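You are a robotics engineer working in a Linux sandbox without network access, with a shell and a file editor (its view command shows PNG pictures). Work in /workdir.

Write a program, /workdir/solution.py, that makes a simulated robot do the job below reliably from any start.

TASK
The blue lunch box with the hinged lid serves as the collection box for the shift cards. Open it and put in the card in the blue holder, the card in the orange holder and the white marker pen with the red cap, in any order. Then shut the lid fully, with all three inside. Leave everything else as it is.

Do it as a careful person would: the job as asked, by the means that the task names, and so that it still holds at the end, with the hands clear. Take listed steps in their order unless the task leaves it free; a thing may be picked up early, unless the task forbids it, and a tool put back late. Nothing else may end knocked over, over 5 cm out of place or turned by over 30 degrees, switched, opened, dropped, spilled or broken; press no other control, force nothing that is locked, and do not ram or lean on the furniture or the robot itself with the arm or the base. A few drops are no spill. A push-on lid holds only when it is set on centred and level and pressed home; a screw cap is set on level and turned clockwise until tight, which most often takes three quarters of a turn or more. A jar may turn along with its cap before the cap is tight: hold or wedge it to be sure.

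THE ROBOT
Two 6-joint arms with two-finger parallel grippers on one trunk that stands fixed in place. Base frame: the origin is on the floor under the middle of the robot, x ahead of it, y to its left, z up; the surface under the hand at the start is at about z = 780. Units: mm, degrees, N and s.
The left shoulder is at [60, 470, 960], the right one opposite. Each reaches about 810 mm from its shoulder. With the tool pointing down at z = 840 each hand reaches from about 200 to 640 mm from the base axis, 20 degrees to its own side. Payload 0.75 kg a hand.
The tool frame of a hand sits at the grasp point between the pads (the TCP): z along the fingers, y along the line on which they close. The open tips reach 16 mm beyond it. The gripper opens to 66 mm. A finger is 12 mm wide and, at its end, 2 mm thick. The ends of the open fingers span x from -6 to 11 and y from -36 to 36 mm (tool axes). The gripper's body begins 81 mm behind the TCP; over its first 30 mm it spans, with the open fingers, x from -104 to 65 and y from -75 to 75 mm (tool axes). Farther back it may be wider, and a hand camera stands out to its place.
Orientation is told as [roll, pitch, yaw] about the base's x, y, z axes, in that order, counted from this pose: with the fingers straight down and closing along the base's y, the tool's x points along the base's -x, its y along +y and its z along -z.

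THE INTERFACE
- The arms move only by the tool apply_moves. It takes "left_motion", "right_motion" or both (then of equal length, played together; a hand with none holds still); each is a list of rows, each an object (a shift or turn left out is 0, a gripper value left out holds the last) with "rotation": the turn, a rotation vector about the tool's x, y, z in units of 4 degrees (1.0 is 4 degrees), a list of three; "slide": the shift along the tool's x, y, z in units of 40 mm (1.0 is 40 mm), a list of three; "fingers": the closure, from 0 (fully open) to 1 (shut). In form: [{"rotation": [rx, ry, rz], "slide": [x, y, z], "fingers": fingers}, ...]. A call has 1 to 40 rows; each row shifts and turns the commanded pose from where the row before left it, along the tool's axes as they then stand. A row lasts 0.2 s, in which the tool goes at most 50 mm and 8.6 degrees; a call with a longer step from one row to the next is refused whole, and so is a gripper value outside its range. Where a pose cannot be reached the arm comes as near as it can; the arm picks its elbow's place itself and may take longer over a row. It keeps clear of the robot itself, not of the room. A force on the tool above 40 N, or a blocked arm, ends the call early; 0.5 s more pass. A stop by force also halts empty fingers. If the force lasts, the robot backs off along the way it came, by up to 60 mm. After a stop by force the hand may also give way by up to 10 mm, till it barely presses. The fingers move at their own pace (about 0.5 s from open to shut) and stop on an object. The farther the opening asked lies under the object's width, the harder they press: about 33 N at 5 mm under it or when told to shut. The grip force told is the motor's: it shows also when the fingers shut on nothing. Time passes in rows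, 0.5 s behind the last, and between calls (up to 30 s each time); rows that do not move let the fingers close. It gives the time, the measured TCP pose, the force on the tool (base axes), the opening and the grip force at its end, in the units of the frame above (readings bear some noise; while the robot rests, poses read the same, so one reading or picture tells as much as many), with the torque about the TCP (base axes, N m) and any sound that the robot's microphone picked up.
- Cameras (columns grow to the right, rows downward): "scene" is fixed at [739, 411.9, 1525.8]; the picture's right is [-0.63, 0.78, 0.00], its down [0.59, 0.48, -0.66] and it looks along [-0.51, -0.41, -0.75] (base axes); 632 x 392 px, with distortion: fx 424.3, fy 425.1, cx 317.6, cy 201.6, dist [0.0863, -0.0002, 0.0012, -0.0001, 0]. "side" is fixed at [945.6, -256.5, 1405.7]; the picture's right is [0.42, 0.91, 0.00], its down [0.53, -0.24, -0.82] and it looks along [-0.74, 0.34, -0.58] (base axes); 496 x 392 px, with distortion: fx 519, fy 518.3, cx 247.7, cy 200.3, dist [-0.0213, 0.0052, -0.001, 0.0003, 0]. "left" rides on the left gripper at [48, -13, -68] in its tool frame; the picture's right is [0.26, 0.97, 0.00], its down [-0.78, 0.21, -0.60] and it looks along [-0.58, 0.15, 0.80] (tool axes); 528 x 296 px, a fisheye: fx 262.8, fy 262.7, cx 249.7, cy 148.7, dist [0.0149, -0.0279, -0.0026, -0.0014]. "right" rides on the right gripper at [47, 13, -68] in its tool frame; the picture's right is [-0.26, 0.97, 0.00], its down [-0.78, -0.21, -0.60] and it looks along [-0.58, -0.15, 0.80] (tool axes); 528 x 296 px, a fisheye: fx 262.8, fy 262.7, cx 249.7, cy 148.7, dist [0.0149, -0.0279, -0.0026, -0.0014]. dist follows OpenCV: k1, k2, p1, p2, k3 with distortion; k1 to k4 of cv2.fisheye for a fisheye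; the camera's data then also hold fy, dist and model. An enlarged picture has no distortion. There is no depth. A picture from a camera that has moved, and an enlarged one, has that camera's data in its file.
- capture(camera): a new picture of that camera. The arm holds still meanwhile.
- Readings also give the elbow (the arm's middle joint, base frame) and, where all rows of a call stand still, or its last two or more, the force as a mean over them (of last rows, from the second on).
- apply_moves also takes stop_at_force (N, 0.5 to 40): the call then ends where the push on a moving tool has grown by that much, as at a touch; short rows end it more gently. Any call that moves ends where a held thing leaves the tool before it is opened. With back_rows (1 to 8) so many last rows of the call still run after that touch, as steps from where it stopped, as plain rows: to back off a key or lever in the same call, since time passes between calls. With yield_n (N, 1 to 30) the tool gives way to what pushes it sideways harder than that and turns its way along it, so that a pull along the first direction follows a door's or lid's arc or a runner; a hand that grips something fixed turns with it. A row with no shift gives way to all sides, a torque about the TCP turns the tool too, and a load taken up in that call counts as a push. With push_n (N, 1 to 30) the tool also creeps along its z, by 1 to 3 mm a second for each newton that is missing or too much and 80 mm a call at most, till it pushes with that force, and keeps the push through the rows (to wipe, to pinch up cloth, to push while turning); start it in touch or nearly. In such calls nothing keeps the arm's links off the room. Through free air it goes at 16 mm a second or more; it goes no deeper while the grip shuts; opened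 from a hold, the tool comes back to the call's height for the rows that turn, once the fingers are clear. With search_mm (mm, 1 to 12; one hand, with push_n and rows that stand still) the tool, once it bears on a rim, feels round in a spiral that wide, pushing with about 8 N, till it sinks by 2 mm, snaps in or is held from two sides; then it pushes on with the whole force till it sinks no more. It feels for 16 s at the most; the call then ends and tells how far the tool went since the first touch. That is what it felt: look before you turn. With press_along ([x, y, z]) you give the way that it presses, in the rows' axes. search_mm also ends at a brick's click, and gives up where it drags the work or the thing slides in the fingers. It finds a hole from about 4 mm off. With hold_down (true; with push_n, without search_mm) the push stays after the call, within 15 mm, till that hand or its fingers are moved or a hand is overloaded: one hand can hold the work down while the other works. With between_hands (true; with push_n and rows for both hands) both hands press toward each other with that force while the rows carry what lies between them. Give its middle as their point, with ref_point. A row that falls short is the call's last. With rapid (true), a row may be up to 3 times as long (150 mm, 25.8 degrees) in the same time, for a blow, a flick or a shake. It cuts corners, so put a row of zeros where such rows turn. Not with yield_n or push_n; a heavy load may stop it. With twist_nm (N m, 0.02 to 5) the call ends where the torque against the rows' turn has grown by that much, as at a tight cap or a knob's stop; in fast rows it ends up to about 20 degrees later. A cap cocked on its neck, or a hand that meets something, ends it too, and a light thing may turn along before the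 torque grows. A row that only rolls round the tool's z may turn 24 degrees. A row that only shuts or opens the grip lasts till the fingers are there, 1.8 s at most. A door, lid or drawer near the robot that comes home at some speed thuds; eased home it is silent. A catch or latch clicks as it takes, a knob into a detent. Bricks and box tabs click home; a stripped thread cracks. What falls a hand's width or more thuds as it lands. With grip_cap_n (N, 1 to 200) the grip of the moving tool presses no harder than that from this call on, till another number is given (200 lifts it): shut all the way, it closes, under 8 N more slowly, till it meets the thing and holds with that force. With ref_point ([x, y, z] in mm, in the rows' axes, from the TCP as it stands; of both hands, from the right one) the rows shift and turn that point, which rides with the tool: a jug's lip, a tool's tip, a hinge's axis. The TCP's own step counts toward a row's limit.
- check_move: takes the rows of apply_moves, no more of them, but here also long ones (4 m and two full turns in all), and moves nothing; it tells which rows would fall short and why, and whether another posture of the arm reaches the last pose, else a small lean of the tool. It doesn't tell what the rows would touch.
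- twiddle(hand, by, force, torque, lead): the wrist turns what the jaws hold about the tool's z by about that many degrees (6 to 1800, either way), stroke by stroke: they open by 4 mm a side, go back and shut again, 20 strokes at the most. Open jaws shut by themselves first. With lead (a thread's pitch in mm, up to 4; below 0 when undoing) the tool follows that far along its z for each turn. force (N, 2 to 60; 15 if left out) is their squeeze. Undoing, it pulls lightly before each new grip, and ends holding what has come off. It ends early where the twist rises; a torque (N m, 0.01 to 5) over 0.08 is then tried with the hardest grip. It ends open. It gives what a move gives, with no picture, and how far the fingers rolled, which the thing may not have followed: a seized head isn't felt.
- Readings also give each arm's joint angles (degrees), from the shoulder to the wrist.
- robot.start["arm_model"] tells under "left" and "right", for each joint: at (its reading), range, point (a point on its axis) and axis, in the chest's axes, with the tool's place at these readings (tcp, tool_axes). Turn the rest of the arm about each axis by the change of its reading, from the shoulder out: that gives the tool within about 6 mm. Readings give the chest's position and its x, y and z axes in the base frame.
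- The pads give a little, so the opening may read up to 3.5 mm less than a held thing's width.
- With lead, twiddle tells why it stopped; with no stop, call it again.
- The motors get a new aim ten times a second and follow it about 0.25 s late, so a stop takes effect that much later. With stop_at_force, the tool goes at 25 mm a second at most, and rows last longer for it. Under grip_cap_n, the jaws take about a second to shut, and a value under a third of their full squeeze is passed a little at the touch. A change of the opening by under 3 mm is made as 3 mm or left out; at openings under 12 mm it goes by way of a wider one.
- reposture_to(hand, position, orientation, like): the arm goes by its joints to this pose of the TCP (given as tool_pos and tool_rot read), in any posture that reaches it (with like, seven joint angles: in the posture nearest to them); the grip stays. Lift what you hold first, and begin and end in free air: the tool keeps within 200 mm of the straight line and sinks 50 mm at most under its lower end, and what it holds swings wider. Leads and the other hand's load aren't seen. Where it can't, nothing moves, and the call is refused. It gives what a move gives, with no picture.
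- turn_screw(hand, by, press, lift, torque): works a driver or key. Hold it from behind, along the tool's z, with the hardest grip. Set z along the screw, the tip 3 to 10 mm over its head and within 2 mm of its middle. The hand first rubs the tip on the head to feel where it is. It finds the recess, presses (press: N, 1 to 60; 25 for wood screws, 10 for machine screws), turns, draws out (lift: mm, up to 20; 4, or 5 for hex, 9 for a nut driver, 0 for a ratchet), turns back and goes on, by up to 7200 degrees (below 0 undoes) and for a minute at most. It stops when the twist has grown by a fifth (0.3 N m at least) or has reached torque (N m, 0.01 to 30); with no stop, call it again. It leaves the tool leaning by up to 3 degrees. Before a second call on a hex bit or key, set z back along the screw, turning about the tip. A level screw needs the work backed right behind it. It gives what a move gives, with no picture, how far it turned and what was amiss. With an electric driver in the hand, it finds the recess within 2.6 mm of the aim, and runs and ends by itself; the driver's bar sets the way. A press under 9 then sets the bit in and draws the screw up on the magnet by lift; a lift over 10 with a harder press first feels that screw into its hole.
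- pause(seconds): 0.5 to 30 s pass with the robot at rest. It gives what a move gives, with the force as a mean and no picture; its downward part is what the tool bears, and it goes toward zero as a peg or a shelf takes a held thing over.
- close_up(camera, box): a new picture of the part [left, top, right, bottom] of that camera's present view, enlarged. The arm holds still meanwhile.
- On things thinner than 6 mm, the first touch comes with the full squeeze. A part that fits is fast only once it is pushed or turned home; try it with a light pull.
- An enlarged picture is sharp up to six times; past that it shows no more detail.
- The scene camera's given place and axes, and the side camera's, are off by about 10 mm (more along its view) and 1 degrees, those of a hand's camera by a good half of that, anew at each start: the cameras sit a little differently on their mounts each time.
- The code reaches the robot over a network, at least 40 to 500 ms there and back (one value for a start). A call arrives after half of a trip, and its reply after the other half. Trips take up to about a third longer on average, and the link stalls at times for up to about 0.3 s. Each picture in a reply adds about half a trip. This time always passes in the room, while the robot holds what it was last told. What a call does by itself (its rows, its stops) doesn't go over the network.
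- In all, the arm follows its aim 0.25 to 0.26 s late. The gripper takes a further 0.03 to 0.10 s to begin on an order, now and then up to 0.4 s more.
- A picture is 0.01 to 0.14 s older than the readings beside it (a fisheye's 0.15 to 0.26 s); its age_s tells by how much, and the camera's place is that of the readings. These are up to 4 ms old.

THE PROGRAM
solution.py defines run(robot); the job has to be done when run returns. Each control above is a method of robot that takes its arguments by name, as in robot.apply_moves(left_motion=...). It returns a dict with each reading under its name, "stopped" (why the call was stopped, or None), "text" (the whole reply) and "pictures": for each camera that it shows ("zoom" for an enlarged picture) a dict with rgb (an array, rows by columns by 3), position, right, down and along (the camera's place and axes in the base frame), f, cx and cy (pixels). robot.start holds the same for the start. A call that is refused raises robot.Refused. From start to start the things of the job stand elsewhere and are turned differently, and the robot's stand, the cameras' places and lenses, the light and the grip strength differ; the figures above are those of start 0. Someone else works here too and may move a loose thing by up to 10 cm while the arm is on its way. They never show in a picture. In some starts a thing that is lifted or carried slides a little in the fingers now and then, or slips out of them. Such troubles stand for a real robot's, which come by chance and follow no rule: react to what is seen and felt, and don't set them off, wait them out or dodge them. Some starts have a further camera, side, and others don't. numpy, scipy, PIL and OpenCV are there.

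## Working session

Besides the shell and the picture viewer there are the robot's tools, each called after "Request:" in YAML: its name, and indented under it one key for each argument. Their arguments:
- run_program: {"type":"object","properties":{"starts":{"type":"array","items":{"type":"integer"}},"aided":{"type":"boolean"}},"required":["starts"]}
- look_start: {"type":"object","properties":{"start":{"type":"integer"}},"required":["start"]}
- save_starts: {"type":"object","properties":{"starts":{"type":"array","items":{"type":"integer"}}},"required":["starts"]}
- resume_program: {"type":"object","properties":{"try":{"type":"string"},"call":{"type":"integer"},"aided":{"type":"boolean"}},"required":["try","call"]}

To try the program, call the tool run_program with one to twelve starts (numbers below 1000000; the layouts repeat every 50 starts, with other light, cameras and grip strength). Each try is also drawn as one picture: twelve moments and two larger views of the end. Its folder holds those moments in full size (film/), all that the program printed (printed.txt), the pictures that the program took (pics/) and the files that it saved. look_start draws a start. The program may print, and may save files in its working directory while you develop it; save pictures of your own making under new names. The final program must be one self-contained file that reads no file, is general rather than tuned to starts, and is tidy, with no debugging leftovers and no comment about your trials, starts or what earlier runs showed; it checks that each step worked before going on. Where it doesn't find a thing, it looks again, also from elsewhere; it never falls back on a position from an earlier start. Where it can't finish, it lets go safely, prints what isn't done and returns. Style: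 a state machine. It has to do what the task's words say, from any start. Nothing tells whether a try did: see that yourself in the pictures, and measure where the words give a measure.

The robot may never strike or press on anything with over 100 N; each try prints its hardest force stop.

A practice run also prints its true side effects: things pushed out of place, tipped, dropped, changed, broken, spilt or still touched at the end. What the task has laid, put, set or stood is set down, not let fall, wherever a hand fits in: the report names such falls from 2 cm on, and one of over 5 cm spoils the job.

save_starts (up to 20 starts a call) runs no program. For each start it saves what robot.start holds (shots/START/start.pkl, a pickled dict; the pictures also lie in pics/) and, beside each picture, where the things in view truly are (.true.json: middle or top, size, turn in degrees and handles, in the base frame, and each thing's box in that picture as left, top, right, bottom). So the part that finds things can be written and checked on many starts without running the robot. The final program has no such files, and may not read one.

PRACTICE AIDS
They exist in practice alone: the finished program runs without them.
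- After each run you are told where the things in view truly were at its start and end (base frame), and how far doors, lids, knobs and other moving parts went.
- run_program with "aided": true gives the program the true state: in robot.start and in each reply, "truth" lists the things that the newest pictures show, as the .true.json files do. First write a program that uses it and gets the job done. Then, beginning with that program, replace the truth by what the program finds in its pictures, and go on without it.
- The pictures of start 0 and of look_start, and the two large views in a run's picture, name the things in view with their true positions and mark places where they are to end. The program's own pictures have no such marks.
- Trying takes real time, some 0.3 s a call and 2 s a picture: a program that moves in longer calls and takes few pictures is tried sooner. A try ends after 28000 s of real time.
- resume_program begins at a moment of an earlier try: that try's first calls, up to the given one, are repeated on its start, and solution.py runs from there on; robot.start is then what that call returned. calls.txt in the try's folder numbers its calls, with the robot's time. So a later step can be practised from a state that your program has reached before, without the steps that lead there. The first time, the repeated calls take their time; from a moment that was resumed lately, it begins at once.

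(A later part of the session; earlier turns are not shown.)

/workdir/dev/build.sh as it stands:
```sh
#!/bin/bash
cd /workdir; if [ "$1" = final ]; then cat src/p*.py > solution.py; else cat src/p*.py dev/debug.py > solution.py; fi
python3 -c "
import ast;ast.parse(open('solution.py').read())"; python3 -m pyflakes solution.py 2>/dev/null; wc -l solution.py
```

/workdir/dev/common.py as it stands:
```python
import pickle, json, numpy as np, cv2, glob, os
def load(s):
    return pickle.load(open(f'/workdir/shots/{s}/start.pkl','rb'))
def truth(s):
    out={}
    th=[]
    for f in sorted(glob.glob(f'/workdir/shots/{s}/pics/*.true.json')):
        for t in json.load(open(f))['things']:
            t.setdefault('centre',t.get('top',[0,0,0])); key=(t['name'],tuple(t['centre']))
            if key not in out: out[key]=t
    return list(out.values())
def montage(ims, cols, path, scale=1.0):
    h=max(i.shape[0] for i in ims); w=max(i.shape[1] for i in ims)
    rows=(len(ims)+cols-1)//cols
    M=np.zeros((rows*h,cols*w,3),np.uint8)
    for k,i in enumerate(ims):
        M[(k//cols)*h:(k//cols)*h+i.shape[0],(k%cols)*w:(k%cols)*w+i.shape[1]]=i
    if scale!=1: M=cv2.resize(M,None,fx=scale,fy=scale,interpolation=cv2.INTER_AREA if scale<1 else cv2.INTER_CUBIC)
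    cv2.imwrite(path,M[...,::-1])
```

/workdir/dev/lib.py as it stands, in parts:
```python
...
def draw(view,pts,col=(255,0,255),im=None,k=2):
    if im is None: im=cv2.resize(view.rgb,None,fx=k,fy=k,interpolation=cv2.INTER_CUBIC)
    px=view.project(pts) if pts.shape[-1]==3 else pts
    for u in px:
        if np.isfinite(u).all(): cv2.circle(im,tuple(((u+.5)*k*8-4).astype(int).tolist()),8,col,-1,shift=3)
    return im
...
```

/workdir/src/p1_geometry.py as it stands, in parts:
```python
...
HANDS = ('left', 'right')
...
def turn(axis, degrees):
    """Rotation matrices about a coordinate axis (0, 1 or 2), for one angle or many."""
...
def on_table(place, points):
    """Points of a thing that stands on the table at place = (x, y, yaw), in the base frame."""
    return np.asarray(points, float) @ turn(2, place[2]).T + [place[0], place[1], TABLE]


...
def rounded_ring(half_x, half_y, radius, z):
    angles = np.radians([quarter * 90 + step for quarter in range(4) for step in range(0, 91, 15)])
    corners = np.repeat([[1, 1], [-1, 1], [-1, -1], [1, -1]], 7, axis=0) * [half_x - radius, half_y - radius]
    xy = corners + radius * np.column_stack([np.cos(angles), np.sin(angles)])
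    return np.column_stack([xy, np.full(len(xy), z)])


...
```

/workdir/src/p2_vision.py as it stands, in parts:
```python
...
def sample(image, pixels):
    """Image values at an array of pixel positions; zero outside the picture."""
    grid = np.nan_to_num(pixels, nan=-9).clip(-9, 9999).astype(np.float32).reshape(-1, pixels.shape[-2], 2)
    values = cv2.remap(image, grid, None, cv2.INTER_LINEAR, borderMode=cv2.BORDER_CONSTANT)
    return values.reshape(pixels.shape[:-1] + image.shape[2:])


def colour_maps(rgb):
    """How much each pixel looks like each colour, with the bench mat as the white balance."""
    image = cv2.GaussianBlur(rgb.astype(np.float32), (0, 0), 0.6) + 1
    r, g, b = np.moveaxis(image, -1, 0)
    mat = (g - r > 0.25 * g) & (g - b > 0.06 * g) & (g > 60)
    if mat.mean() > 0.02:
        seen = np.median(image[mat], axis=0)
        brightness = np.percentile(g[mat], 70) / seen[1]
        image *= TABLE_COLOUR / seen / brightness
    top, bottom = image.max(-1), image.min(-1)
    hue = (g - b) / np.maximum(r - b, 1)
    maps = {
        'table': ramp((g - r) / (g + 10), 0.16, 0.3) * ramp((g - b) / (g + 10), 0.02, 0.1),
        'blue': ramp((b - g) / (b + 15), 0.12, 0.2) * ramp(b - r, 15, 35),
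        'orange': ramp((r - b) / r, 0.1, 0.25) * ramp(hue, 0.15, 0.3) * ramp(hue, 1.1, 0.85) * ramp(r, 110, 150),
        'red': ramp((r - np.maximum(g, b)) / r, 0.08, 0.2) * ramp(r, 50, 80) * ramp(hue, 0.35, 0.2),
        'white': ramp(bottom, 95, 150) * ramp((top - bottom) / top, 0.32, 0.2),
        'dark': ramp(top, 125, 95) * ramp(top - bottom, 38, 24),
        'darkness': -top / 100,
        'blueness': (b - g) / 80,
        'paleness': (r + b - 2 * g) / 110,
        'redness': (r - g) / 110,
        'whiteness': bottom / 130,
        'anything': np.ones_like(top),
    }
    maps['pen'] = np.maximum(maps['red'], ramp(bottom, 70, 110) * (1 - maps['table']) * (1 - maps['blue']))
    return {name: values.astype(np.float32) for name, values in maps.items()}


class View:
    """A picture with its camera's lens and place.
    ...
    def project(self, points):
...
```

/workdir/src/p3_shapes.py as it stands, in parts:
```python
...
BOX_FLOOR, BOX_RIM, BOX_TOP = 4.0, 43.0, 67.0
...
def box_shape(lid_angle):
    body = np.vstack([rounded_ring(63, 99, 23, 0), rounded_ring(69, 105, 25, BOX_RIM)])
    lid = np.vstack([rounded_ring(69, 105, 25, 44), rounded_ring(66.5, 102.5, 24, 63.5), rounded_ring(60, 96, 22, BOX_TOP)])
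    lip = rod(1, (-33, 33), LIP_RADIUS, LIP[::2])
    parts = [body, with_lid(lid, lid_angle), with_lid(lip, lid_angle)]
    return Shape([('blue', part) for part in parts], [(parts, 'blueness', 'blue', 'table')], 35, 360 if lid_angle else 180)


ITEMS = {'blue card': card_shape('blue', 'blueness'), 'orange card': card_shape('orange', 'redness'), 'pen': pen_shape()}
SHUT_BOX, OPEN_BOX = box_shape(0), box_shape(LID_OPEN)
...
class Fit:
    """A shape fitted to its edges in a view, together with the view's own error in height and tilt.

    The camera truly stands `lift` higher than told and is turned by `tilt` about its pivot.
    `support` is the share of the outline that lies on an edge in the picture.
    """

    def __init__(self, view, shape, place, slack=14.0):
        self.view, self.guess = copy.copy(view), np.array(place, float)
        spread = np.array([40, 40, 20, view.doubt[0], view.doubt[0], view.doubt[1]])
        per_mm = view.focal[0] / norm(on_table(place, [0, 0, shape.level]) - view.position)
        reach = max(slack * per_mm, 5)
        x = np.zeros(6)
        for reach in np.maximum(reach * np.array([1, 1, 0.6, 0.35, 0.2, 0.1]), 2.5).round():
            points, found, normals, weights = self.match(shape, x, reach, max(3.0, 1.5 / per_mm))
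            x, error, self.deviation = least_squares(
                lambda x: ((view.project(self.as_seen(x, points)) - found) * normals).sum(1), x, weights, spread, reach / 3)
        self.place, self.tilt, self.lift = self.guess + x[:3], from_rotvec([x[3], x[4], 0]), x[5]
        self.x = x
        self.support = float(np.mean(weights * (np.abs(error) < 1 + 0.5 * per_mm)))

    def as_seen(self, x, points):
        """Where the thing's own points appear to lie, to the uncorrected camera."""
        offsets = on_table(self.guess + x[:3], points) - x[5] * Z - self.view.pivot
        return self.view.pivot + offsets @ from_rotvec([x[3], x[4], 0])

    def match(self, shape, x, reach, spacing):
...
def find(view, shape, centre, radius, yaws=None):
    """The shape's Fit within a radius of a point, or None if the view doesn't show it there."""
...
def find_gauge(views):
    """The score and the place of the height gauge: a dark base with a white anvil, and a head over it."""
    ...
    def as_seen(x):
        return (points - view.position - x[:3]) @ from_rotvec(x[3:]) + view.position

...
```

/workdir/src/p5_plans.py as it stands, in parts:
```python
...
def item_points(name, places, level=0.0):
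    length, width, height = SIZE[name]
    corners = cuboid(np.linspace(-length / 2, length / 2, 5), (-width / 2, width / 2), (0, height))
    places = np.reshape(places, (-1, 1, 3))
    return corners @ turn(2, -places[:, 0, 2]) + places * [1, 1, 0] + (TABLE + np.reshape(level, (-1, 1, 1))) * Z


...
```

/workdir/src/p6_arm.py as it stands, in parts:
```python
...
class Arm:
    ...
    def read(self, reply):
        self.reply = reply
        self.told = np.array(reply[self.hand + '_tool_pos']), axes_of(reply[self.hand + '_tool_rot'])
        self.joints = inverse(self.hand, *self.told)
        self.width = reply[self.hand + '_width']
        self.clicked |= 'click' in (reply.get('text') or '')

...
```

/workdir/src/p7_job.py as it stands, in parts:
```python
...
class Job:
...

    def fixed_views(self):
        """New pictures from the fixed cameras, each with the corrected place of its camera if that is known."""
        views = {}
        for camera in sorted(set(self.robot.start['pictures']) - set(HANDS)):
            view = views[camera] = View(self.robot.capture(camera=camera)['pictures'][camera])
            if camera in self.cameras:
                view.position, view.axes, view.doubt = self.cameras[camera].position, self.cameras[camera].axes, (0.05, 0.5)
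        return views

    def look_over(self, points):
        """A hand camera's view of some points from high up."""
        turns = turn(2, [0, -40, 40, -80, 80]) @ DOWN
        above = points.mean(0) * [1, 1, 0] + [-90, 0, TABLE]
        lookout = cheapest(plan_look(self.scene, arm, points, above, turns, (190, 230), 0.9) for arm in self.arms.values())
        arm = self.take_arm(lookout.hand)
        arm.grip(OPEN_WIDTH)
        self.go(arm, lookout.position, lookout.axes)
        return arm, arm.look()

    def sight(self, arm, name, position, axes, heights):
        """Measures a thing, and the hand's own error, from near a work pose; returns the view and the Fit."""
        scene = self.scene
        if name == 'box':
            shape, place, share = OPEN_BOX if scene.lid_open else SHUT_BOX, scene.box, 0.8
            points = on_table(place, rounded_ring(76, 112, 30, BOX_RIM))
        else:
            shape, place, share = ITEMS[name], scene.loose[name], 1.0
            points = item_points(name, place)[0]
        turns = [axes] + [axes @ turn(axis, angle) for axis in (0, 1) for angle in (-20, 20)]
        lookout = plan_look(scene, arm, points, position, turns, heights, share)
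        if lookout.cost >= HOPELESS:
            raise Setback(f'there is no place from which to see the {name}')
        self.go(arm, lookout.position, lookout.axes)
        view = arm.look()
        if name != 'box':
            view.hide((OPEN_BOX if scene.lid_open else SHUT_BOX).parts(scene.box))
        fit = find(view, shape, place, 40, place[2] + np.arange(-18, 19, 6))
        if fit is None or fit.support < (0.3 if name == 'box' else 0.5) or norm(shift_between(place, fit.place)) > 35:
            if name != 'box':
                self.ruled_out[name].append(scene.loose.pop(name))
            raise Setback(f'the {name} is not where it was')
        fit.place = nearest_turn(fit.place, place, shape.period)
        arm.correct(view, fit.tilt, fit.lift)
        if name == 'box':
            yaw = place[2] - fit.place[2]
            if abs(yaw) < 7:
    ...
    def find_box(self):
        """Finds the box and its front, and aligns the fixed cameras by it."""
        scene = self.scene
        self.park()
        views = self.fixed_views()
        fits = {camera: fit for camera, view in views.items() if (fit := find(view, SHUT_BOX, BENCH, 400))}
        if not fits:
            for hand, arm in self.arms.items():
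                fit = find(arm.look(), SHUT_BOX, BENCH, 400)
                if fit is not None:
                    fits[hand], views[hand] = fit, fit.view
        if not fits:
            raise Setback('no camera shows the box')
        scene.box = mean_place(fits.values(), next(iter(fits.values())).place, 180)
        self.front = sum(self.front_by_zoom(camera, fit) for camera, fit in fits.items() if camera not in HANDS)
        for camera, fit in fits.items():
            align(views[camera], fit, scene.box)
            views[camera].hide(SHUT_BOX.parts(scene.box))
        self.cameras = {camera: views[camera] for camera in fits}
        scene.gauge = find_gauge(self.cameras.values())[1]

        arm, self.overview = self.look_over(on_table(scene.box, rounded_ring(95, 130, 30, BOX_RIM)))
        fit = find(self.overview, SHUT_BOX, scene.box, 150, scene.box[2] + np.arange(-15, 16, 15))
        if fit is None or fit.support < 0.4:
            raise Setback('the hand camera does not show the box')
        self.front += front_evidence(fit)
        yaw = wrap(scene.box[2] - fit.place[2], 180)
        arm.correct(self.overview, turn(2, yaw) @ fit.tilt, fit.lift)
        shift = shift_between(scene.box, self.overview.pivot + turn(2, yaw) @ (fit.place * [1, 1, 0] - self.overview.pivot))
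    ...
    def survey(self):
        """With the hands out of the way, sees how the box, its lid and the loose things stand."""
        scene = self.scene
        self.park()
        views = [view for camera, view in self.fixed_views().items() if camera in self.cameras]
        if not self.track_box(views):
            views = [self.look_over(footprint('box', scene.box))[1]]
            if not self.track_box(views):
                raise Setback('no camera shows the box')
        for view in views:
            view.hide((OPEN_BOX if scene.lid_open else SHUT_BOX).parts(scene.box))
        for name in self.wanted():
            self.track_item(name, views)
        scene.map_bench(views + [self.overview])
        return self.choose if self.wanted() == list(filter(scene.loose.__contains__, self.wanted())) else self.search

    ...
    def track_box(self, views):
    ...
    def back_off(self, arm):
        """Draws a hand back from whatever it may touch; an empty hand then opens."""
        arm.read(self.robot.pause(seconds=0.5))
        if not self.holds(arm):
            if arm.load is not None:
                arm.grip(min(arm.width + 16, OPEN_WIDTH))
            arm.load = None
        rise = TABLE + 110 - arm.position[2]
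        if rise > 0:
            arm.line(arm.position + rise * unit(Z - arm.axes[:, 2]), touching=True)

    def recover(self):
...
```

```bash
cd /workdir; ls runs/017_start1 runs/017_start1/pics | head -60 | tr '\n' ' '; head -110 runs/017_start1/log.txt | cut -c1-220
```

```text
runs/017_start1: calls.txt film film.png log.txt pics printed.txt solution.py  runs/017_start1/pics: 000_left.json 000_left.png 000_right.json 000_right.png 000_scene.json 000_scene.png 000_side.json 000_side.png 007_scene.json 007_scene.png 008_side.json 008_side.png 009_zoom.json 009_zoom.png 010_zoom.json 010_zoom.png 015_left.json 015_left.png 019_scene.json 019_scene.png 020_side.json 020_side.png 025_right.json 025_right.png 038_scene.json 038_scene.png 039_side.json 039_side.png 045_left.json 045_left.png 049_left.json 049_left.png 055_scene.json 055_scene.png 056_side.json 056_side.png 062_left.json 062_left.png 073_scene.json 073_scene.png 074_side.json 074_side.png 079_left.json 079_left.png 083_left.json 083_left.png 094_left.json 094_left.png 100_left.json 100_left.png [0 1s] find_box
     find F632 shut 400 (sc 0.85 sup 1.00, ([393.8,  39.7,   1.6]), err, ([   1.8,    7.2, -179.6]), x, ([-0.1, -0.2, -0.1]))
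     find F496 shut 400 (sc 0.71 sup 0.79, ([387.9,  24.1,   1.6]), err, ([  -4.1,   -8.5, -179.5]), x, ([-0.2, -0.1, -3.5]))
     front -0.15 [401.5  38.    1.4]
     front -0.39 [390.4  19.3   1. ]
     gauge 2.44 [ 592. -204.    0.] [ 600. -210.    0.]
     lookout left 0.7 [  0. -20. 190.]
     lookout right 0.8 [-20. -60. 190.]
     find H shut 150 (sc 0.71 sup 0.70, ([383.1,  33.3,   4.6]), err, ([  -8.9,    0.7, -176.5]), x, ([ 2.2,  0.5, -1.7]))
     front -0.33 [383.1  33.3   4.6]
    = shut -0.0 box [384.1  28.9 181.6] [-7.9 -3.6  0.5] home [384.1  28.9   1.6] front 0.87 {} []
[12 27s] survey
     find F632 shut 140 (sc 0.89 sup 1.00, ([384.1,  29. , 181.6]), err, ([-7.9, -3.6,  0.5]), x, ([-0., -0., -0.]))
     find F496 shut 140 (sc 0.76 sup 0.94, ([384.6,  28.9, 181. ]), err, ([-7.4, -3.7, -0.2]), x, ([-0., -0., -0.]))
     find F632 open 140 (sc 0.65 sup 0.53, ([367.8,  30.8, 181.7]), err, ([-24.2,  -1.8,   0.6]), x, ([-0., -0., -0.]))
     find F496 open 140 (sc 0.51 sup 0.15, ([392. ,  15.9, 146.5]), err, ([ -0. , -16.6, -34.6]), x, ([ 0., -0.,  0.]))
     find F632 blue card 460 (sc 0.71 sup 1.00, ([520.6, 209. ,  50.6]), err, ([-6.4, -4. ,  0.6]), x, ([0., 0., 0.]))
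     find F496 blue card 460 (sc 0.56 sup 0.86, ([519.4, 203.9,  50. ]), err, ([-7.6, -9.1,  0. ]), x, ([-0., -0., -0.]))
     find F632 orange card 460 (sc 0.69 sup 0.99, ([ 362. , -155.4,   21. ]), err, ([-5. , -2.4,  0. ]), x, ([-0.,  0.,  0.]))
     find F496 orange card 460 (sc 0.63 sup 0.98, ([ 358. , -157.8,   20.6]), err, ([-9. , -4.8, -0.4]), x, ([ 0., -0.,  0.]))
     find F632 pen 460 (sc 0.50 sup 0.55, ([216.6,  25.8,  90.2]), err, ([-6.4, -3.2,  1.2]), x, ([-0., -0., -0.]))
     find F496 pen 460 (sc 0.38 sup 0.80, ([215.3,  23.9,  87.5]), err, ([-7.7, -5.1, -1.5]), x, ([ 0., -0.,  0.]))
    = shut -0.0 box [384.4  28.9 181.3] [-7.6 -3.6  0.2] home [384.1  28.9   1.6] front 0.87 {'b': [521.0, 209.0, 51.0], 'o': [362.0, -155.0, 21.0], 'p': [215.0, 24.0, 88.0]} []
[16 40s] choose
     plan_lid Opening right 0.8 0.0
     plan_lid Shutting left 0.3 66.0
[16 42s] open_lid
     plan_lid Opening right 0.8 0.0
     lookout right 0.3 [ 0. 40. 70.]
     find H shut 40 (sc 0.46 sup 0.72, ([397.9,  24.1, 180.4]), err, ([ 5.9, -8.4, -0.7]), x, ([2.1, 2.4, 0.7]))
    sight box err [ 6.6 -6.6  0.2] twist [-2.   2.2  1.4] lift 0.7 mount 0.97
     front 0.30 [398.6  25.9 181.3]
     grip 0.0 0.0
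     line right off [0.  2.1 0.2] F [-12.6, -19.8, -1.9] w 0.0
     line right off [ 0.2  1.1 -1.1] F [13.4, 19.8, -1.6] w 0.0
    played box reached [0.  2.1 0.2] lid 105.0 box [ 403.   35. -180.]
[26 68s] survey
     find F632 shut 140 (sc 0.77 sup 0.49, ([410.7,  27.1, 177. ]), err, ([ 7.7, -7.9, -3. ]), x, ([0., 0., 0.]))
     find F496 shut 140 (sc 0.62 sup 0.43, ([395.2,   4.9, 180.5]), err, ([ -7.8, -30.1,   0.5]), x, ([ 0., -0.,  0.]))
     find F632 open 140 (sc 0.83 sup 0.66, ([403.8,  31.1, 180.5]), err, ([ 0.8, -3.9,  0.5]), x, ([-0.,  0.,  0.]))
     find F496 open 140 (sc 0.64 sup 0.44, ([397.3,  25.8, 181.2]), err, ([-5.7, -9.2,  1.2]), x, ([-0., -0., -0.]))
     find F632 blue card 130 (sc 0.73 sup 1.00, ([520.6, 209. ,  50.6]), err, ([-6.4, -4. ,  0.6]), x, ([0., 0., 0.]))
     find F496 blue card 130 None
     find F632 orange card 130 (sc 0.68 sup 0.99, ([ 362. , -155.4,   21. ]), err, ([-5. , -2.4,  0. ]), x, ([-0.,  0.,  0.]))
     find F496 orange card 130 (sc 0.65 sup 0.98, ([ 358. , -157.8,   20.5]), err, ([-9. , -4.8, -0.5]), x, ([ 0., -0.,  0.]))
     find F632 pen 130 (sc 0.49 sup 0.54, ([216.8,  25.8,  90.2]), err, ([-6.2, -3.2,  1.2]), x, ([-0., -0., -0.]))
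     find F496 pen 130 (sc 0.37 sup 0.78, ([215.4,  23.9,  87.4]), err, ([-7.6, -5.1, -1.6]), x, ([ 0., -0.,  0.]))
    = open 105.0 box [401.7  29.4 180.7] [-1.3 -5.6  0.7] home [384.1  28.9   1.6] front 1.17 {'b': [521.0, 209.0, 51.0], 'o': [362.0, -155.0, 21.0], 'p': [215.0, 24.0, 87.0]} []
[30 82s] choose
[30 83s] pick blue card left 0.0 [10.  0.  0.] None
     lookout left 0.4 [ 0.  0. 90.]
     find H blue card 40 (sc 0.64 sup 0.83, ([525.7, 210.2,  51. ]), err, ([-1.3, -2.8,  1. ]), x, ([ 1. , -0.8, -0.4]))
    sight blue card err [-1.3 -2.8  1. ] twist [-2.2 -0.9  3. ] lift -2.0 mount 1.00
     lookout left 0.5 [-40.   0.  45.]
     find H blue card 40 None
   EXC Setback('the blue card is not where it was')
[37 107s] recover
     line left off [ 1.  -0.1  0.9] F [-0.2, -0.7, -10.0] w 66.0
[40 109s] survey
     find F632 shut 140 (sc 0.76 sup 0.50, ([410.8,  27.1, 177.1]), err, ([ 7.8, -7.9, -2.9]), x, ([0., 0., 0.]))
     find F496 shut 140 (sc 0.63 sup 0.43, ([395.4,   4.9, 180.7]), err, ([ -7.6, -30.1,   0.7]), x, ([ 0., -0.,  0.]))
     find F632 open 140 (sc 0.84 sup 0.65, ([403.8,  31.1, 180.5]), err, ([ 0.8, -3.9,  0.5]), x, ([-0.,  0.,  0.]))
     find F496 open 140 (sc 0.59 sup 0.40, ([397. ,  25.2, 180.9]), err, ([-6. , -9.8,  0.9]), x, ([-0., -0., -0.]))
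     find F632 blue card 460 (sc 0.30 sup 0.52, ([608. , 185.5,  58.2]), err, ([-6. , -3.5,  0.2]), x, ([0., 0., 0.]))
     find F496 blue card 460 (sc 0.23 sup 0.39, ([606.1, 179.3,  57.5]), err, ([-7.9, -9.7, -0.5]), x, ([ 0., -0.,  0.]))
     find F632 orange card 130 (sc 0.68 sup 0.99, ([ 362. , -155.4,   21. ]), err, ([-5. , -2.4,  0. ]), x, ([-0.,  0.,  0.]))
     find F496 orange card 130 (sc 0.65 sup 0.98, ([ 358.1, -157.8,   20.5]), err, ([-8.9, -4.8, -0.5]), x, ([ 0., -0.,  0.]))
     find F632 pen 130 (sc 0.49 sup 0.55, ([217. ,  25.8,  90.1]), err, ([-6. , -3.2,  1.1]), x, ([-0., -0., -0.]))
     find F496 pen 130 (sc 0.37 sup 0.76, ([215.5,  25.1,  87.4]), err, ([-7.5, -3.9, -1.6]), x, ([ 0., -0.,  0.]))
    = open 105.0 box [401.9  29.4 180.6] [-1.1 -5.6  0.6] home [384.1  28.9   1.6] front 1.17 {'o': [362.0, -155.0, 21.0], 'p': [216.0, 25.0, 87.0], 'b': [608.0, 186.0, 58.0]} []
[43 122s] choose
[43 123s] drag blue card left 0.3  
     lookout left 0.4 [-20.   0.  40.]
     find H blue card 40 (sc 0.79 sup 0.99, ([615.9, 192.8,  59.7]), err, ([1.9, 3.8, 1.7]), x, ([ 0.3,  0.3, -1.8]))
    sight blue card err [1.9 3.8 1.7] twist [-2.6 -0.9  2.9] lift -3.9 mount 1.00
     grip 0.0 0.0
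     line left off [ 4.9 -0.4  7.6] F [17.7, -7.3, -2.4] w 0.0
     line left off [ 0.4  0.2 -0.1] F [-0.5, 0.9, -8.5] w 0.0
    played blue card reached [ 4.9 -0.4  7.6] lid 105.0 box [ 403.   35. -180.]
[52 147s] survey
     find F632 shut 140 (sc 0.76 sup 0.50, ([410.8,  27.1, 177. ]), err, ([ 7.8, -7.9, -3. ]), x, ([0., 0., 0.]))
     find F496 shut 140 (sc 0.63 sup 0.43, ([394.8,   5. , 180.2]), err, ([ -8.2, -30. ,   0.2]), x, ([ 0., -0.,  0.]))
     find F632 open 140 (sc 0.84 sup 0.65, ([403.8,  31.1, 180.5]), err, ([ 0.8, -3.9,  0.5]), x, ([-0.,  0.,  0.]))
     find F496 open 140 (sc 0.65 sup 0.47, ([397.6,  26.1, 180.9]), err, ([-5.4, -8.9,  0.9]), x, ([ 0., -0., -0.]))
     find F632 blue card 130 (sc 0.73 sup 1.00, ([544.4, 209. ,  56.6]), err, ([-6.6, -4. , -0.4]), x, ([0., 0., 0.]))
     find F496 blue card 130 None
     find F632 orange card 130 (sc 0.68 sup 0.99, ([ 362.1, -155.3,   21.1]), err, ([-4.9, -2.3,  0.1]), x, ([-0.,  0.,  0.]))
     find F496 orange card 130 (sc 0.65 sup 0.98, ([ 358.1, -157.8,   20.6]), err, ([-8.9, -4.8, -0.4]), x, ([ 0., -0.,  0.]))
     find F632 pen 130 (sc 0.49 sup 0.55, ([216.8,  25.7,  90. ]), err, ([-6.2, -3.3,  1. ]), x, ([-0., -0., -0.]))
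     find F496 pen 130 (sc 0.37 sup 0.77, ([216.1,  23.5,  88.2]), err, ([-6.9, -5.5, -0.8]), x, ([0., 0., 0.]))
    = open 105.0 box [401.6  29.3 180.6] [-1.4 -5.7  0.6] home [384.1  28.9   1.6] front 1.17 {'o': [362.0, -155.0, 21.0], 'p': [216.0, 24.0, 88.0], 'b': [544.0, 209.0, 57.0]} []
[57 161s] choose
[57 162s] pick blue card left 0.1 [0. 0. 0.] None
     lookout left 0.5 [-40. -20. 120.]
     find H blue card 40 (sc 0.68 sup 0.99, ([550.5, 216. ,  57.2]), err, ([-0.5,  3. ,  0.2]), x, ([ 2.1, -1.8,  1.7]))
    sight blue card err [-0.5  3.   0.2] twist [-2.2 -3.7  3. ] lift -2.2 mount 1.00
     lookout left 0.5 [-20. -20.  45.]
     find H blue card 40 (sc 0.77 sup 0.98, ([552.6, 213.4,  57.5]), err, ([1.6, 0.4, 0.5]), x, ([-1.1,  0.5, -1.6]))
    sight blue card err [1.6 0.4 0.5] twist [-2.1 -2.5  3. ] lift -3.8 mount 1.00
     line left off [-0.4  0.2  5.2] F [-10.8, 4.5, 10.3] w 66.0
     grip 0 53.0
     line left off [-0.7 -0.9 -2.1] F [-3.7, 0.9, -9.0] w 53.0
[69 189s] stow blue card left 0.5 [ 20. -22.   0.] None
     lookout left 0.8 [-20. 100.  80.]
     find H open 40 (sc 0.37 sup 0.28, ([396.9,  39.5, 179.6]), err, ([-6.1,  4.5, -0.4]), x, ([ 2.6, -4.7,  6.5]))
   EXC Setback('the box is not where it was')
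[74 205s] recover
     line left off [-0.7 -1.3 -1.4] F [3.1, -1.8, -9.7] w 53.0
[76 208s] stow blue card left 0.5 [ 20. -22.   0.] None
     lookout left 0.8 [-20. 100.  80.]
```

```bash
cd /workdir/dev; cat > t_open.py <<'EOF'
from lib import *
import json
def pic(path):
    d=json.load(open(path+'.json')); d['rgb']=cv2.imread(path+'.png')[...,::-1].copy(); return d
if __name__=='__main__':
  R='/workdir/runs/017_start1/pics/'; ims=[]
  for n in('038_scene','039_side','094_left','079_left'):
    p=pic(R+n); v=View(p)
    if v.fisheye: v.doubt=(2.5,8)
    f=find(v,OPEN_BOX,np.array([403,35,180.]),40,np.array([180.]))
    k=3 if not v.fisheye else 2
    im=cv2.resize(v.rgb,None,fx=k,fy=k,interpolation=cv2.INTER_CUBIC)
    if f:
        pts,found,nor,w=f.match(OPEN_BOX,f.x,4,3)
        im=draw(v,f.as_seen(f.x,pts),im=im,k=k); im=draw(v,found[w>.5],(255,255,0),im=im,k=k); print(n,f.score,f.support,f.x)
        if not v.fisheye:
            c=(v.project(on_table(f.place,[-30,0,70]))*k).astype(int); im=im[max(c[1]-300,0):c[1]+292,max(c[0]-400,0):c[0]+400]
    ims.append(im)
  montage(ims,2,'../tmp/a.png',0.75)
EOF
python3 t_open.py
```

```text
038_scene 0.8233962059020996 0.7830188870429993 [ 19.45361157  -0.7433139    0.36247717  -0.2205588   -0.63324893
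 -10.47373182]
039_side 0.6154698729515076 0.44740062952041626 [ 2.51246219 -8.0572553  -3.04621171 -0.08030545 -0.30493339 -6.75284691]
094_left 0.38363611698150635 0.30055660009384155 [ 9.26660968 34.97567187 -0.46944862  2.99076075 -1.91396237 -3.62210484]
```

View /workdir/tmp/a.png

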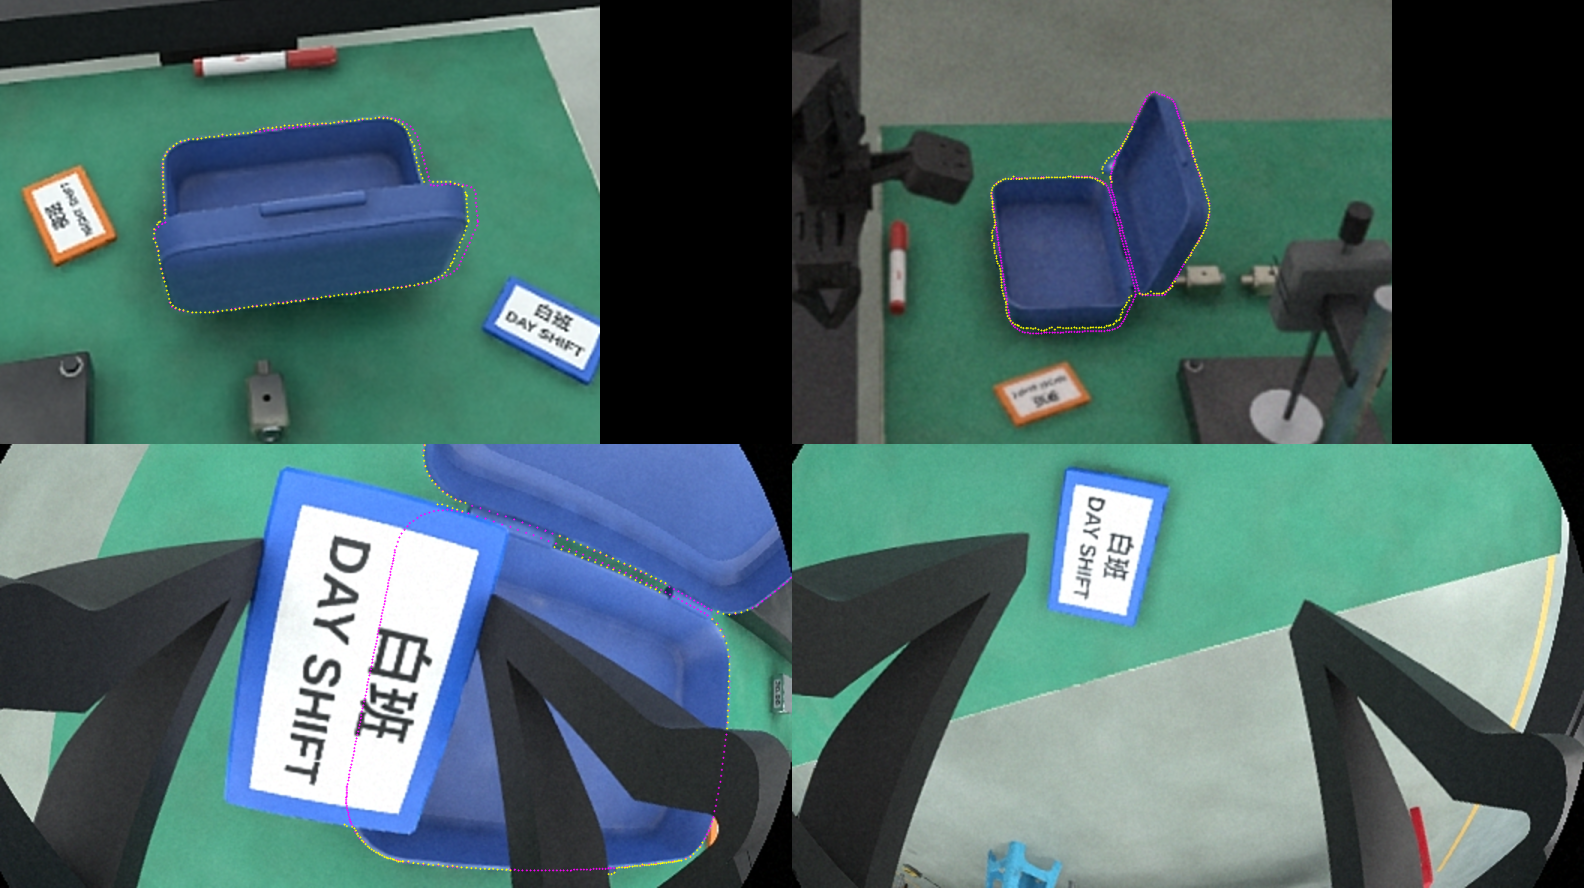

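```bash
cd /workdir; python3 - <<'EOF'
p='src/p3_shapes.py'; s=open(p).read()
s=s.replace("""        self.support = float(np.mean(weights * (np.abs(error) < 1 + 0.5 * per_mm)))
""","""        visible = sample(view.seen, view.project(self.as_seen(x, points)))
        self.support = float(np.mean(weights * (np.abs(error) < 1 + 0.7 * per_mm)) / max(visible.mean(), 0.4))
""")
s=s.replace("`support` is the share of the outline that lies","`support` is the share of the visible outline that lies")
s=s.replace("[(parts, 'blueness', 'blue', 'table')]","[(parts, 'blueness', 'blue', 'not blue')]")
open(p,'w').write(s)
p='src/p2_vision.py'; s=open(p).read()
s=s.replace("""    maps['pen'] =""","""    maps['not blue'] = 1 - maps['blue']
    maps['pen'] =""")
open(p,'w').write(s)
p='src/p7_job.py'; s=open(p).read()
s=s.replace("""            points = on_table(place, rounded_ring(76, 112, 30, BOX_RIM))
        else:
            shape, place, share = ITEMS[name], scene.loose[name], 1.0
            points = item_points(name, place)[0]
        turns = [axes] + [axes @ turn(axis, angle) for axis in (0, 1) for angle in (-20, 20)]
""","""            points = on_table(place, rounded_ring(76, 112, 30, BOX_RIM))
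            turns = [axes] + [axes @ turn(axis, angle) for axis in (0, 1) for angle in (-20, 20)]
        else:
            shape, place, share = ITEMS[name], scene.loose[name], 0.95
            points, turns = item_points(name, place)[0], [axes]
""")
s=s.replace("fit.support < (0.3 if name == 'box' else 0.5)","fit.support < 0.45")
s=s.replace("""            if arm.load is not None:
                return self.stow if self.plan.spot is None else self.set_down
""","""            if arm.load is not None:
                self.track_box(self.aligned_views())
                self.counts['carry', self.counts['pick']] += 1
                if self.counts['carry', self.counts['pick']] > 2:
                    self.plan = self.plan._replace(spot=self.plan.place)
                return self.stow if self.plan.spot is None else self.set_down
""")
s=s.replace("""        views = [view for camera, view in self.fixed_views().items() if camera in self.cameras]
""","""        views = self.aligned_views()
""")
a=s.index("    def fixed_views(self):"); b=s.index("    def look_over(")
s=s[:a]+'''    def capture(self, camera):
        return View(self.robot.capture(camera=camera)['pictures'][camera])

    def aligned_views(self):
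        """New pictures from the fixed cameras, with the cameras' corrected places."""
        views = [self.capture(camera) for camera in self.cameras]
        for view, known in zip(views, self.cameras.values()):
            view.position, view.axes, view.doubt = known.position, known.axes, (0.05, 0.5)
        return views

'''+s[b:]
s=s.replace("""        views = self.fixed_views()
""","""        views = {camera: self.capture(camera) for camera in self.robot.start['pictures'] if camera not in HANDS}
""")
s=s.replace("""        self.cameras = {camera: views[camera] for camera in fits}
        scene.gauge = find_gauge(self.cameras.values())[1]
""","""        self.cameras = {camera: views[camera] for camera in fits if camera not in HANDS}
        scene.gauge = find_gauge([views[camera] for camera in fits])[1]
""")
open(p,'w').write(s)
EOF
dev/build.sh
```

```text
1769 solution.py
```

Request:
run_program:
  starts: [1,18]
  aided: true

```text
start 1: the program ran to its end; ended at 564 s after 184 calls; force stops 0; side effects: none; picture: runs/018_start1/film.png
truly, at the start (base frame, mm): second lunch box lid middle [389.0, 32.0, 847.0], turned to -0.0 degrees (shut 0.0, open 105.0); shift card holder middle [527.0, 213.0, 783.0], turned 50.0 degrees; shift card holder middle [367.0, -153.0, 783.0], turned -159.0 degrees; marker pen middle [223.0, 29.0, 789.0], turned 89.0 degrees; lunch box middle [392.0, 32.0, 801.0], turned -89.0 degrees; steel hob knob middle [299.0, -292.0, 792.0], turned 176.0 degrees; steel hob knob middle [351.0, -291.0, 792.0], turned -180.0 degrees; height gauge set key middle [600.0, -181.0, 977.0], slid to -0.0 (shut 0.0, open 5.0); height gauge plunger middle [600.0, -210.0, 1004.0], slid to -0.0 (shut 0.0, open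 60.0); steel hob knob middle [398.0, -292.0, 792.0], turned -177.0 degrees; 20 mm gauge block middle [465.0, -250.0, 790.0], turned -176.0 degrees; drilled valve casting middle [557.0, -6.0, 792.0], turned -180.0 degrees
truly, at the end (base frame, mm): second lunch box lid middle [403.0, 28.0, 847.0], turned to -0.0 degrees (shut 0.0, open 105.0); shift card holder middle [404.0, 54.0, 787.0], turned -180.0 degrees; marker pen middle [223.0, 29.0, 789.0], turned 89.0 degrees; steel hob knob middle [299.0, -292.0, 792.0], turned 176.0 degrees; steel hob knob middle [351.0, -291.0, 792.0], turned -180.0 degrees; steel hob knob middle [398.0, -292.0, 792.0], turned -177.0 degrees; 20 mm gauge block middle [465.0, -250.0, 790.0], turned -176.0 degrees; lunch box middle [405.0, 28.0, 801.0], turned -90.0 degrees; cotton rag middle [438.0, -452.0, 781.0], its own corners [[571.0, -363.0, 781.0], [315.0, -359.0, 782.0], [307.0, -531.0, 781.0], [564.0, -536.0, 781.0]], 100% lying open; height gauge plunger middle [600.0, -210.0, 1004.0], slid to -0.0 (shut 0.0, open 60.0); height gauge set key middle [600.0, -181.0, 977.0], slid to -0.0 (shut 0.0, open 5.0)
truly, parts that move: second lunch box lid turns from 0 (shut) to 105 (open) degrees: -0 at the start, -0 to 105 on the way, -0 at the end; height gauge set key slides from 0 (shut) to 5 (open) mm: -0 at the start, -0 to -0 on the way, -0 at the end; height gauge plunger slides from 0 (shut) to 60 (open) mm: -0 at the start, -0 to -0 on the way, -0 at the end; main bench right drawer slides from 0 (shut) to 320 (open) mm: 0 at the start, 0 to 0 on the way, 0 at the end
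Setback in pick: the pen is not where it was
Setback in pick: the pen is not where it was
Done: both cards and the pen are in the shut box.
{'open_lid': 1, 'pick': 4, 'stow': 2, 'recover': 2, 'search': 2, ('not found', 'pen'): 1, 'shut_lid': 1, 'press_lid': 1} 435s

start 18: the program ran to its end; ended at 822 s after 302 calls; force stops 1, the hardest at 40 N; side effects: none; picture: runs/018_start18/film.png
truly, at the start (base frame, mm): second lunch box lid middle [452.0, 49.0, 847.0], turned to -0.0 degrees (shut 0.0, open 105.0); shift card holder middle [489.0, 262.0, 783.0], turned 17.0 degrees; shift card holder middle [362.0, -168.0, 783.0], turned -18.0 degrees; marker pen middle [320.0, -9.0, 789.0], turned -94.0 degrees; lunch box middle [449.0, 49.0, 801.0], turned 102.0 degrees; steel hob knob middle [399.0, -292.0, 792.0], turned 176.0 degrees; steel hob knob middle [451.0, -291.0, 792.0], turned -180.0 degrees; steel hob knob middle [498.0, -292.0, 792.0], turned -177.0 degrees; drilled valve casting middle [592.0, -38.0, 792.0], turned 180.0 degrees; 20 mm gauge block middle [565.0, -250.0, 790.0], turned -176.0 degrees; height gauge set key middle [700.0, -181.0, 977.0], slid to -0.0 (shut 0.0, open 5.0); height gauge plunger middle [700.0, -210.0, 1004.0], slid to -0.0 (shut 0.0, open 60.0)
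truly, at the end (base frame, mm): second lunch box lid middle [446.0, 41.0, 847.0], turned to -0.0 degrees (shut 0.0, open 105.0); shift card holder middle [458.0, -5.0, 787.0], turned -76.0 degrees; marker pen middle [450.0, 39.0, 800.0], turned 117.0 degrees; steel hob knob middle [399.0, -292.0, 792.0], turned 176.0 degrees; steel hob knob middle [451.0, -291.0, 792.0], turned -180.0 degrees; steel hob knob middle [498.0, -292.0, 792.0], turned -177.0 degrees; lunch box middle [443.0, 40.0, 801.0], turned 103.0 degrees
truly, parts that move: second lunch box lid turns from 0 (shut) to 105 (open) degrees: -0 at the start, -0 to 105 on the way, -0 at the end; height gauge set key slides from 0 (shut) to 5 (open) mm: -0 at the start, -0 to -0 on the way, -0 at the end; height gauge plunger slides from 0 (shut) to 60 (open) mm: -0 at the start, -0 to -0 on the way, -0 at the end; main bench right drawer slides from 0 (shut) to 320 (open) mm: 0 at the start, 0 to 0 on the way, 0 at the end
Setback in stow: the box is not where it was
Setback in stow: the right arm stopped: stopped in row 11 (right hand): the held thing left the tool; the commanded pose is now the measured one
Setback in pick: the left arm stopped: stopped in row 1 (left hand): the force on the tool passed its limit at 40 N (the readings are from after the stop); the commanded pose is now the measured one
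Setback in stow: the box is not where it was
Setback in stow: the box is not where it was
Setback in stow: the box is not where it was
Not done: the orange card is not in the box.
{'pick': 6, 'set_down': 2, ('moved', 'pen'): 2, 'open_lid': 1, 'stow': 7, 'recover': 6, ('carry', 3): 1, 'search': 2, ('not found', 'orange card'): 2, ('carry', 5): 3, 'shut_lid': 1, 'press_lid': 1} 709s
```

```bash
cd /workdir; grep -v "find F" runs/018_start1/log.txt | cut -c1-200 | sed -n 18,200p
```

```text
     find H shut 40 (sc 0.46 sup 0.97, ([397.9,  24.3, 180.3]), err, ([ 5.9, -8.3, -0.8]), x, ([2.2, 2.3, 0.6]))
    sight box err [ 6.7 -6.1  0.3] twist [-2.2  2.2  1.3] lift 0.6 mount 0.97
     front 0.26 [398.7  26.4 181.4]
     grip 0.0 0.0
     line right off [ 0.5  2.6 -0.5] F [-12.4, -19.3, -1.6] w 0.0
     line right off [ 0.3  0.9 -2.2] F [12.7, 18.5, -1.5] w 0.0
    played box reached [ 0.5  2.6 -0.5] lid 105.0 box [ 403.   35. -180.]
[26 86s] survey
    = open 105.0 box [400.7  29.  180.3] [-2.3 -6.   0.3] home [384.1  28.9   1.3] front 1.27 {'b': [521.0, 208.0, 50.0], 'o': [361.0, -155.0, 21.0], 'p': [215.0, 23.0, 88.0]} []
[30 101s] choose
[30 103s] pick blue card left 0.0 [10.  0.  0.] None
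     lookout left 0.3 [-20.   0.  90.]
     find H blue card 40 (sc 0.72 sup 0.98, ([525.5, 211.1,  51.1]), err, ([-1.5, -1.9,  1.1]), x, ([ 1.3, -0.8,  0. ]))
    sight blue card err [-1.5 -1.9  1.1] twist [-2.4 -1.1  3.2] lift -1.8 mount 1.00
     lookout left 0.4 [-20.   0.  60.]
     find H blue card 40 (sc 0.67 sup 0.98, ([526.6, 212.8,  51.2]), err, ([-0.4, -0.2,  1.2]), x, ([ 0.9, -0.4, -0.5]))
    sight blue card err [-0.4 -0.2  1.2] twist [-2.6 -2.1  3.2] lift -2.2 mount 1.00
     line left off [ 0.3 -0.1  5.5] F [3.9, -1.0, 13.3] w 66.0
     grip 0 53.0
     line left off [-1.1  1.5 -2. ] F [-2.7, 2.9, -8.2] w 53.0
[42 131s] stow blue card left 0.0 [10.  0.  0.] None
     lookout left 0.8 [ 20. 120.  80.]
     find H open 40 (sc 0.33 sup 0.72, ([396. ,  37. , 179.1]), err, ([-7. ,  2. , -0.9]), x, ([ 3.7, -3.2,  2.5]))
    sight box err [-4.   1.6  0.3] twist [1.2 1.2 4. ] lift 0.3 mount 1.00
     line left off [1.4 0.1 2. ] F [0.4, -0.2, 7.6] w 53.0
     line left off [-0.2  0.8 -0.8] F [-1.7, 2.5, -8.4] w 66.0
     lookout left 0.3 [20.  0. 75.]
     inside 0.75 [399.   54.6   7.5] [-3.  -2.4  7.5]
[54 162s] survey
    = open 105.0 box [400.6  24.9 180.6] [-2.4 -6.1  0.6] home [384.1  28.9   1.3] front 1.27 {'o': [361.0, -155.0, 21.0], 'p': [215.0, 22.0, 88.0]} ['blue card']
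[58 173s] choose
[58 174s] pick orange card right 0.1 [-20.   0.   0.] None
     lookout right 0.3 [-40.   0.  90.]
     find H orange card 40 (sc 0.58 sup 1.00, ([ 372.6, -157. ,   20.6]), err, ([ 5.6, -4. , -0.4]), x, ([ 1.5, -4.4,  0.5]))
    sight orange card err [ 5.6 -4.  -0.4] twist [-2.  -2.4  1.4] lift 1.1 mount 0.97
     lookout right 0.2 [-20.   0.  45.]
     find H orange card 40 (sc 0.72 sup 0.98, ([ 372.5, -157.9,   20.7]), err, ([ 5.5, -4.9, -0.3]), x, ([-0.6, -1.2, -0.2]))
    sight orange card err [ 5.5 -4.9 -0.3] twist [-1.1 -3.3  1.1] lift 0.9 mount 0.97
     line right off [1.  0.3 4. ] F [-1.1, 0.0, 15.2] w 66.0
     grip 0 53.0
     line right off [ 0.8 -0.8 -2. ] F [0.7, 0.2, -10.0] w 53.0
[69 190s] stow orange card right 0.1 [-20.   0.   0.] None
     lookout right 0.7 [ -40. -120.   80.]
     find H open 40 (sc 0.35 sup 0.48, ([403.1,  26.1, 180.7]), err, ([ 0.1, -4.9,  0.7]), x, ([-1.5,  1. ,  0. ]))
    sight box err [ 0.3 -5.   0.6] twist [ 0.1 -2.   1.2] lift 0.9 mount 0.97
     line right off [-0.4  0.1  0.3] F [1.5, 2.5, 5.1] w 53.0
     line right off [-0.5  0.9 -1.7] F [0.9, 1.1, -8.3] w 66.0
     lookout right 0.3 [-40.   0.  75.]
     inside 0.65 [403.3   2.   15. ] [ 5.3 -8.  -1. ]
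[79 209s] survey
    = open 105.0 box [400.7  25.  180.6] [-2.3 -6.   0.6] home [384.1  28.9   1.3] front 1.27 {'p': [215.0, 23.0, 88.0]} ['blue card', 'orange card']
[83 218s] choose
[83 219s] pick pen left 0.8 [ 0.  0. 20.] None
     lookout left 0.5 [-20. -60.  90.]
     find H pen 40 (sc 0.36 sup 0.78, ([219.2,  24.1,  88.9]), err, ([-3.8, -4.9, -0.1]), x, ([ 2.2, -0.3,  1.2]))
    sight pen err [-3.8 -4.9 -0.1] twist [ 1.5 -0.9  3.2] lift 1.5 mount 1.00
     lookout left 0.3 [ 40. -40.  45.]
     find H pen 40 (sc 0.37 sup 0.37, ([218.7,  24.6,  88.5]), err, ([-4.3, -4.4, -0.5]), x, ([0.2, 0.1, 0.3]))
   EXC Setback('the pen is not where it was')
[90 234s] recover
     line left off [ 0.3  0.4 -1.5] F [-1.0, 1.5, -8.6] w 66.0
[93 237s] survey
    = open 105.0 box [400.7  25.  180.6] [-2.3 -6.   0.6] home [384.1  28.9   1.3] front 1.27 {'p': [215.0, 24.0, 88.0]} ['blue card', 'orange card']
[97 250s] choose
[97 251s] pick pen left 0.8 [ 0. 15. 20.] None
     lookout left 0.5 [  0. -40.  90.]
     find H pen 40 (sc 0.47 sup 0.65, ([219.4,  21.8,  88.3]), err, ([-3.6, -7.2, -0.7]), x, ([-0.3, -0. , -1.6]))
    sight pen err [-3.6 -7.2 -0.7] twist [ 1.5 -0.6  3.3] lift -0.1 mount 1.00
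     lookout left 0.3 [ 40. -20.  45.]
     find H pen 40 (sc 0.35 sup 0.37, ([218.8,  24.5,  88.5]), err, ([-4.2, -4.5, -0.5]), x, ([0.8, 0.4, 1.3]))
   EXC Setback('the pen is not where it was')
[104 265s] recover
     line left off [-0.5 -0.3 -1.3] F [-2.1, 2.7, -8.6] w 66.0
[107 267s] survey
    = open 105.0 box [400.6  24.9 180.6] [-2.4 -6.1  0.6] home [384.1  28.9   1.3] front 1.27 {} ['blue card', 'orange card']
[111 280s] search
     lookout left 0.6 [-20.   0. 190.]
     lookout right 0.8 [-120.    0.  190.]
     inside 0.19 [370.6 -29.1 262.5] [147.6 -58.1  -6.5]
     lookout left 0.7 [-20. -40. 190.]
     lookout right 50.7 [-20.  40. 190.]
     find H pen 460 (sc 0.25 sup 0.90, ([219.1,  13. ,  88.6]), err, ([ -3.9, -16. ,  -0.4]), x, ([ 0.4,  0. , -0.2]))
     lookout left 0.7 [-20. -20. 190.]
     lookout right 0.8 [-20.  20. 190.]
     find H pen 460 (sc 0.28 sup 0.78, ([214.1,  15.7,  88.7]), err, ([ -8.9, -13.3,  -0.3]), x, ([ 0.1,  0.2, -0.4]))
     lookout left 50.7 [-20. -40. 190.]
     lookout right 0.7 [-20.  40. 190.]
     find H pen 460 (sc 0.33 sup 0.66, ([222.5,  23. ,  88.4]), err, ([-0.5, -6. , -0.6]), x, ([ 0.6, -0. ,  0.2]))
     lookout left 0.7 [-20. -40. 190.]
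     lookout right 50.7 [-20.  40. 190.]
     find H pen 460 None
     lookout left 1.0 [-40. 120. 190.]
     lookout right 0.9 [ -60. -100.  190.]
     find H pen 460 None
     lookout left 50.7 [-20. -40. 190.]
     lookout right 0.9 [-60. 100. 190.]
     find H pen 460 None
[141 348s] survey
    = open 105.0 box [400.6  25.  180.6] [-2.4 -6.   0.6] home [384.1  28.9   1.3] front 1.27 {} ['blue card', 'orange card']
[145 361s] search
     lookout left 0.6 [-20.   0. 190.]
     lookout right 0.8 [-120.    0.  190.]
     inside 0.20 [373.6 -17.  255. ] [150.6 -46.  -14. ]
[149 368s] survey
    = open 105.0 box [400.6  24.9 180.6] [-2.4 -6.1  0.6] home [384.1  28.9   1.3] front 1.27 {} ['blue card', 'orange card', 'pen']
[153 379s] choose
[153 379s] shut_lid
     plan_lid Shutting left 0.4 66.0
     lookout left 0.4 [-20.  80.  40.]
     find H open 40 (sc 0.61 sup 0.62, ([403.1,  35.2, 179.7]), err, ([ 0.1,  4.2, -0.3]), x, ([ 4.5, -2.5, -2.2]))
    sight box err [2.1 2.9 0.6] twist [-1.   3.9  4.1] lift -2.3 mount 1.00
     line left off [-3.3  1.3 -1.6] F [2.6, -3.4, 7.0] w 66.0
   call 164 ['heard: click'] lid -0.0
     line left off [-2.8  1.4 -1.1] F [8.7, -13.7, -5.0] w 66.0
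    played box reached [-3.3  1.3 -1.6] lid -0.0 box [ 403.   31. -180.]
[164 401s] survey
    = shut -0.0 box [395.4  27.8 180. ] [-7.6 -3.2  0. ] home [384.1  28.9   1.3] front 1.27 {} ['blue card', 'orange card', 'pen']
[167 408s] choose
[167 408s] press_lid
     lookout left 0.5 [ 20. -60.  40.]
     find H shut 40 (sc 0.66 sup 0.97, ([401.2,  27.5, 179.2]), err, ([-1.8, -3.5, -0.8]), x, ([ 5.4, -0. , -4. ]))
    sight box err [-2.6 -3.1  0. ] twist [-0.5 -1.5  3.4] lift -6.3 mount 1.00
     grip 0.0 0.0
     line left off [ 0.8 -1.4 14.3] F [5.1, -6.7, 23.4] w 0.0
     line left off [-0.3 -0.2  3.2] F [-1.2, 1.6, -8.8] w 0.0
    played box reached [ 0.8 -1.4 14.3] lid -0.0 box [ 405.   28. -180.]
[177 424s] survey
    = shut -0.0 box [397.4  24.7 180.3] [-7.6 -3.3  0.3] home [384.1  28.9   1.3] front 1.27 {} ['blue card', 'orange card', 'pen']
[182 434s] choose
[182 434s] finish
```

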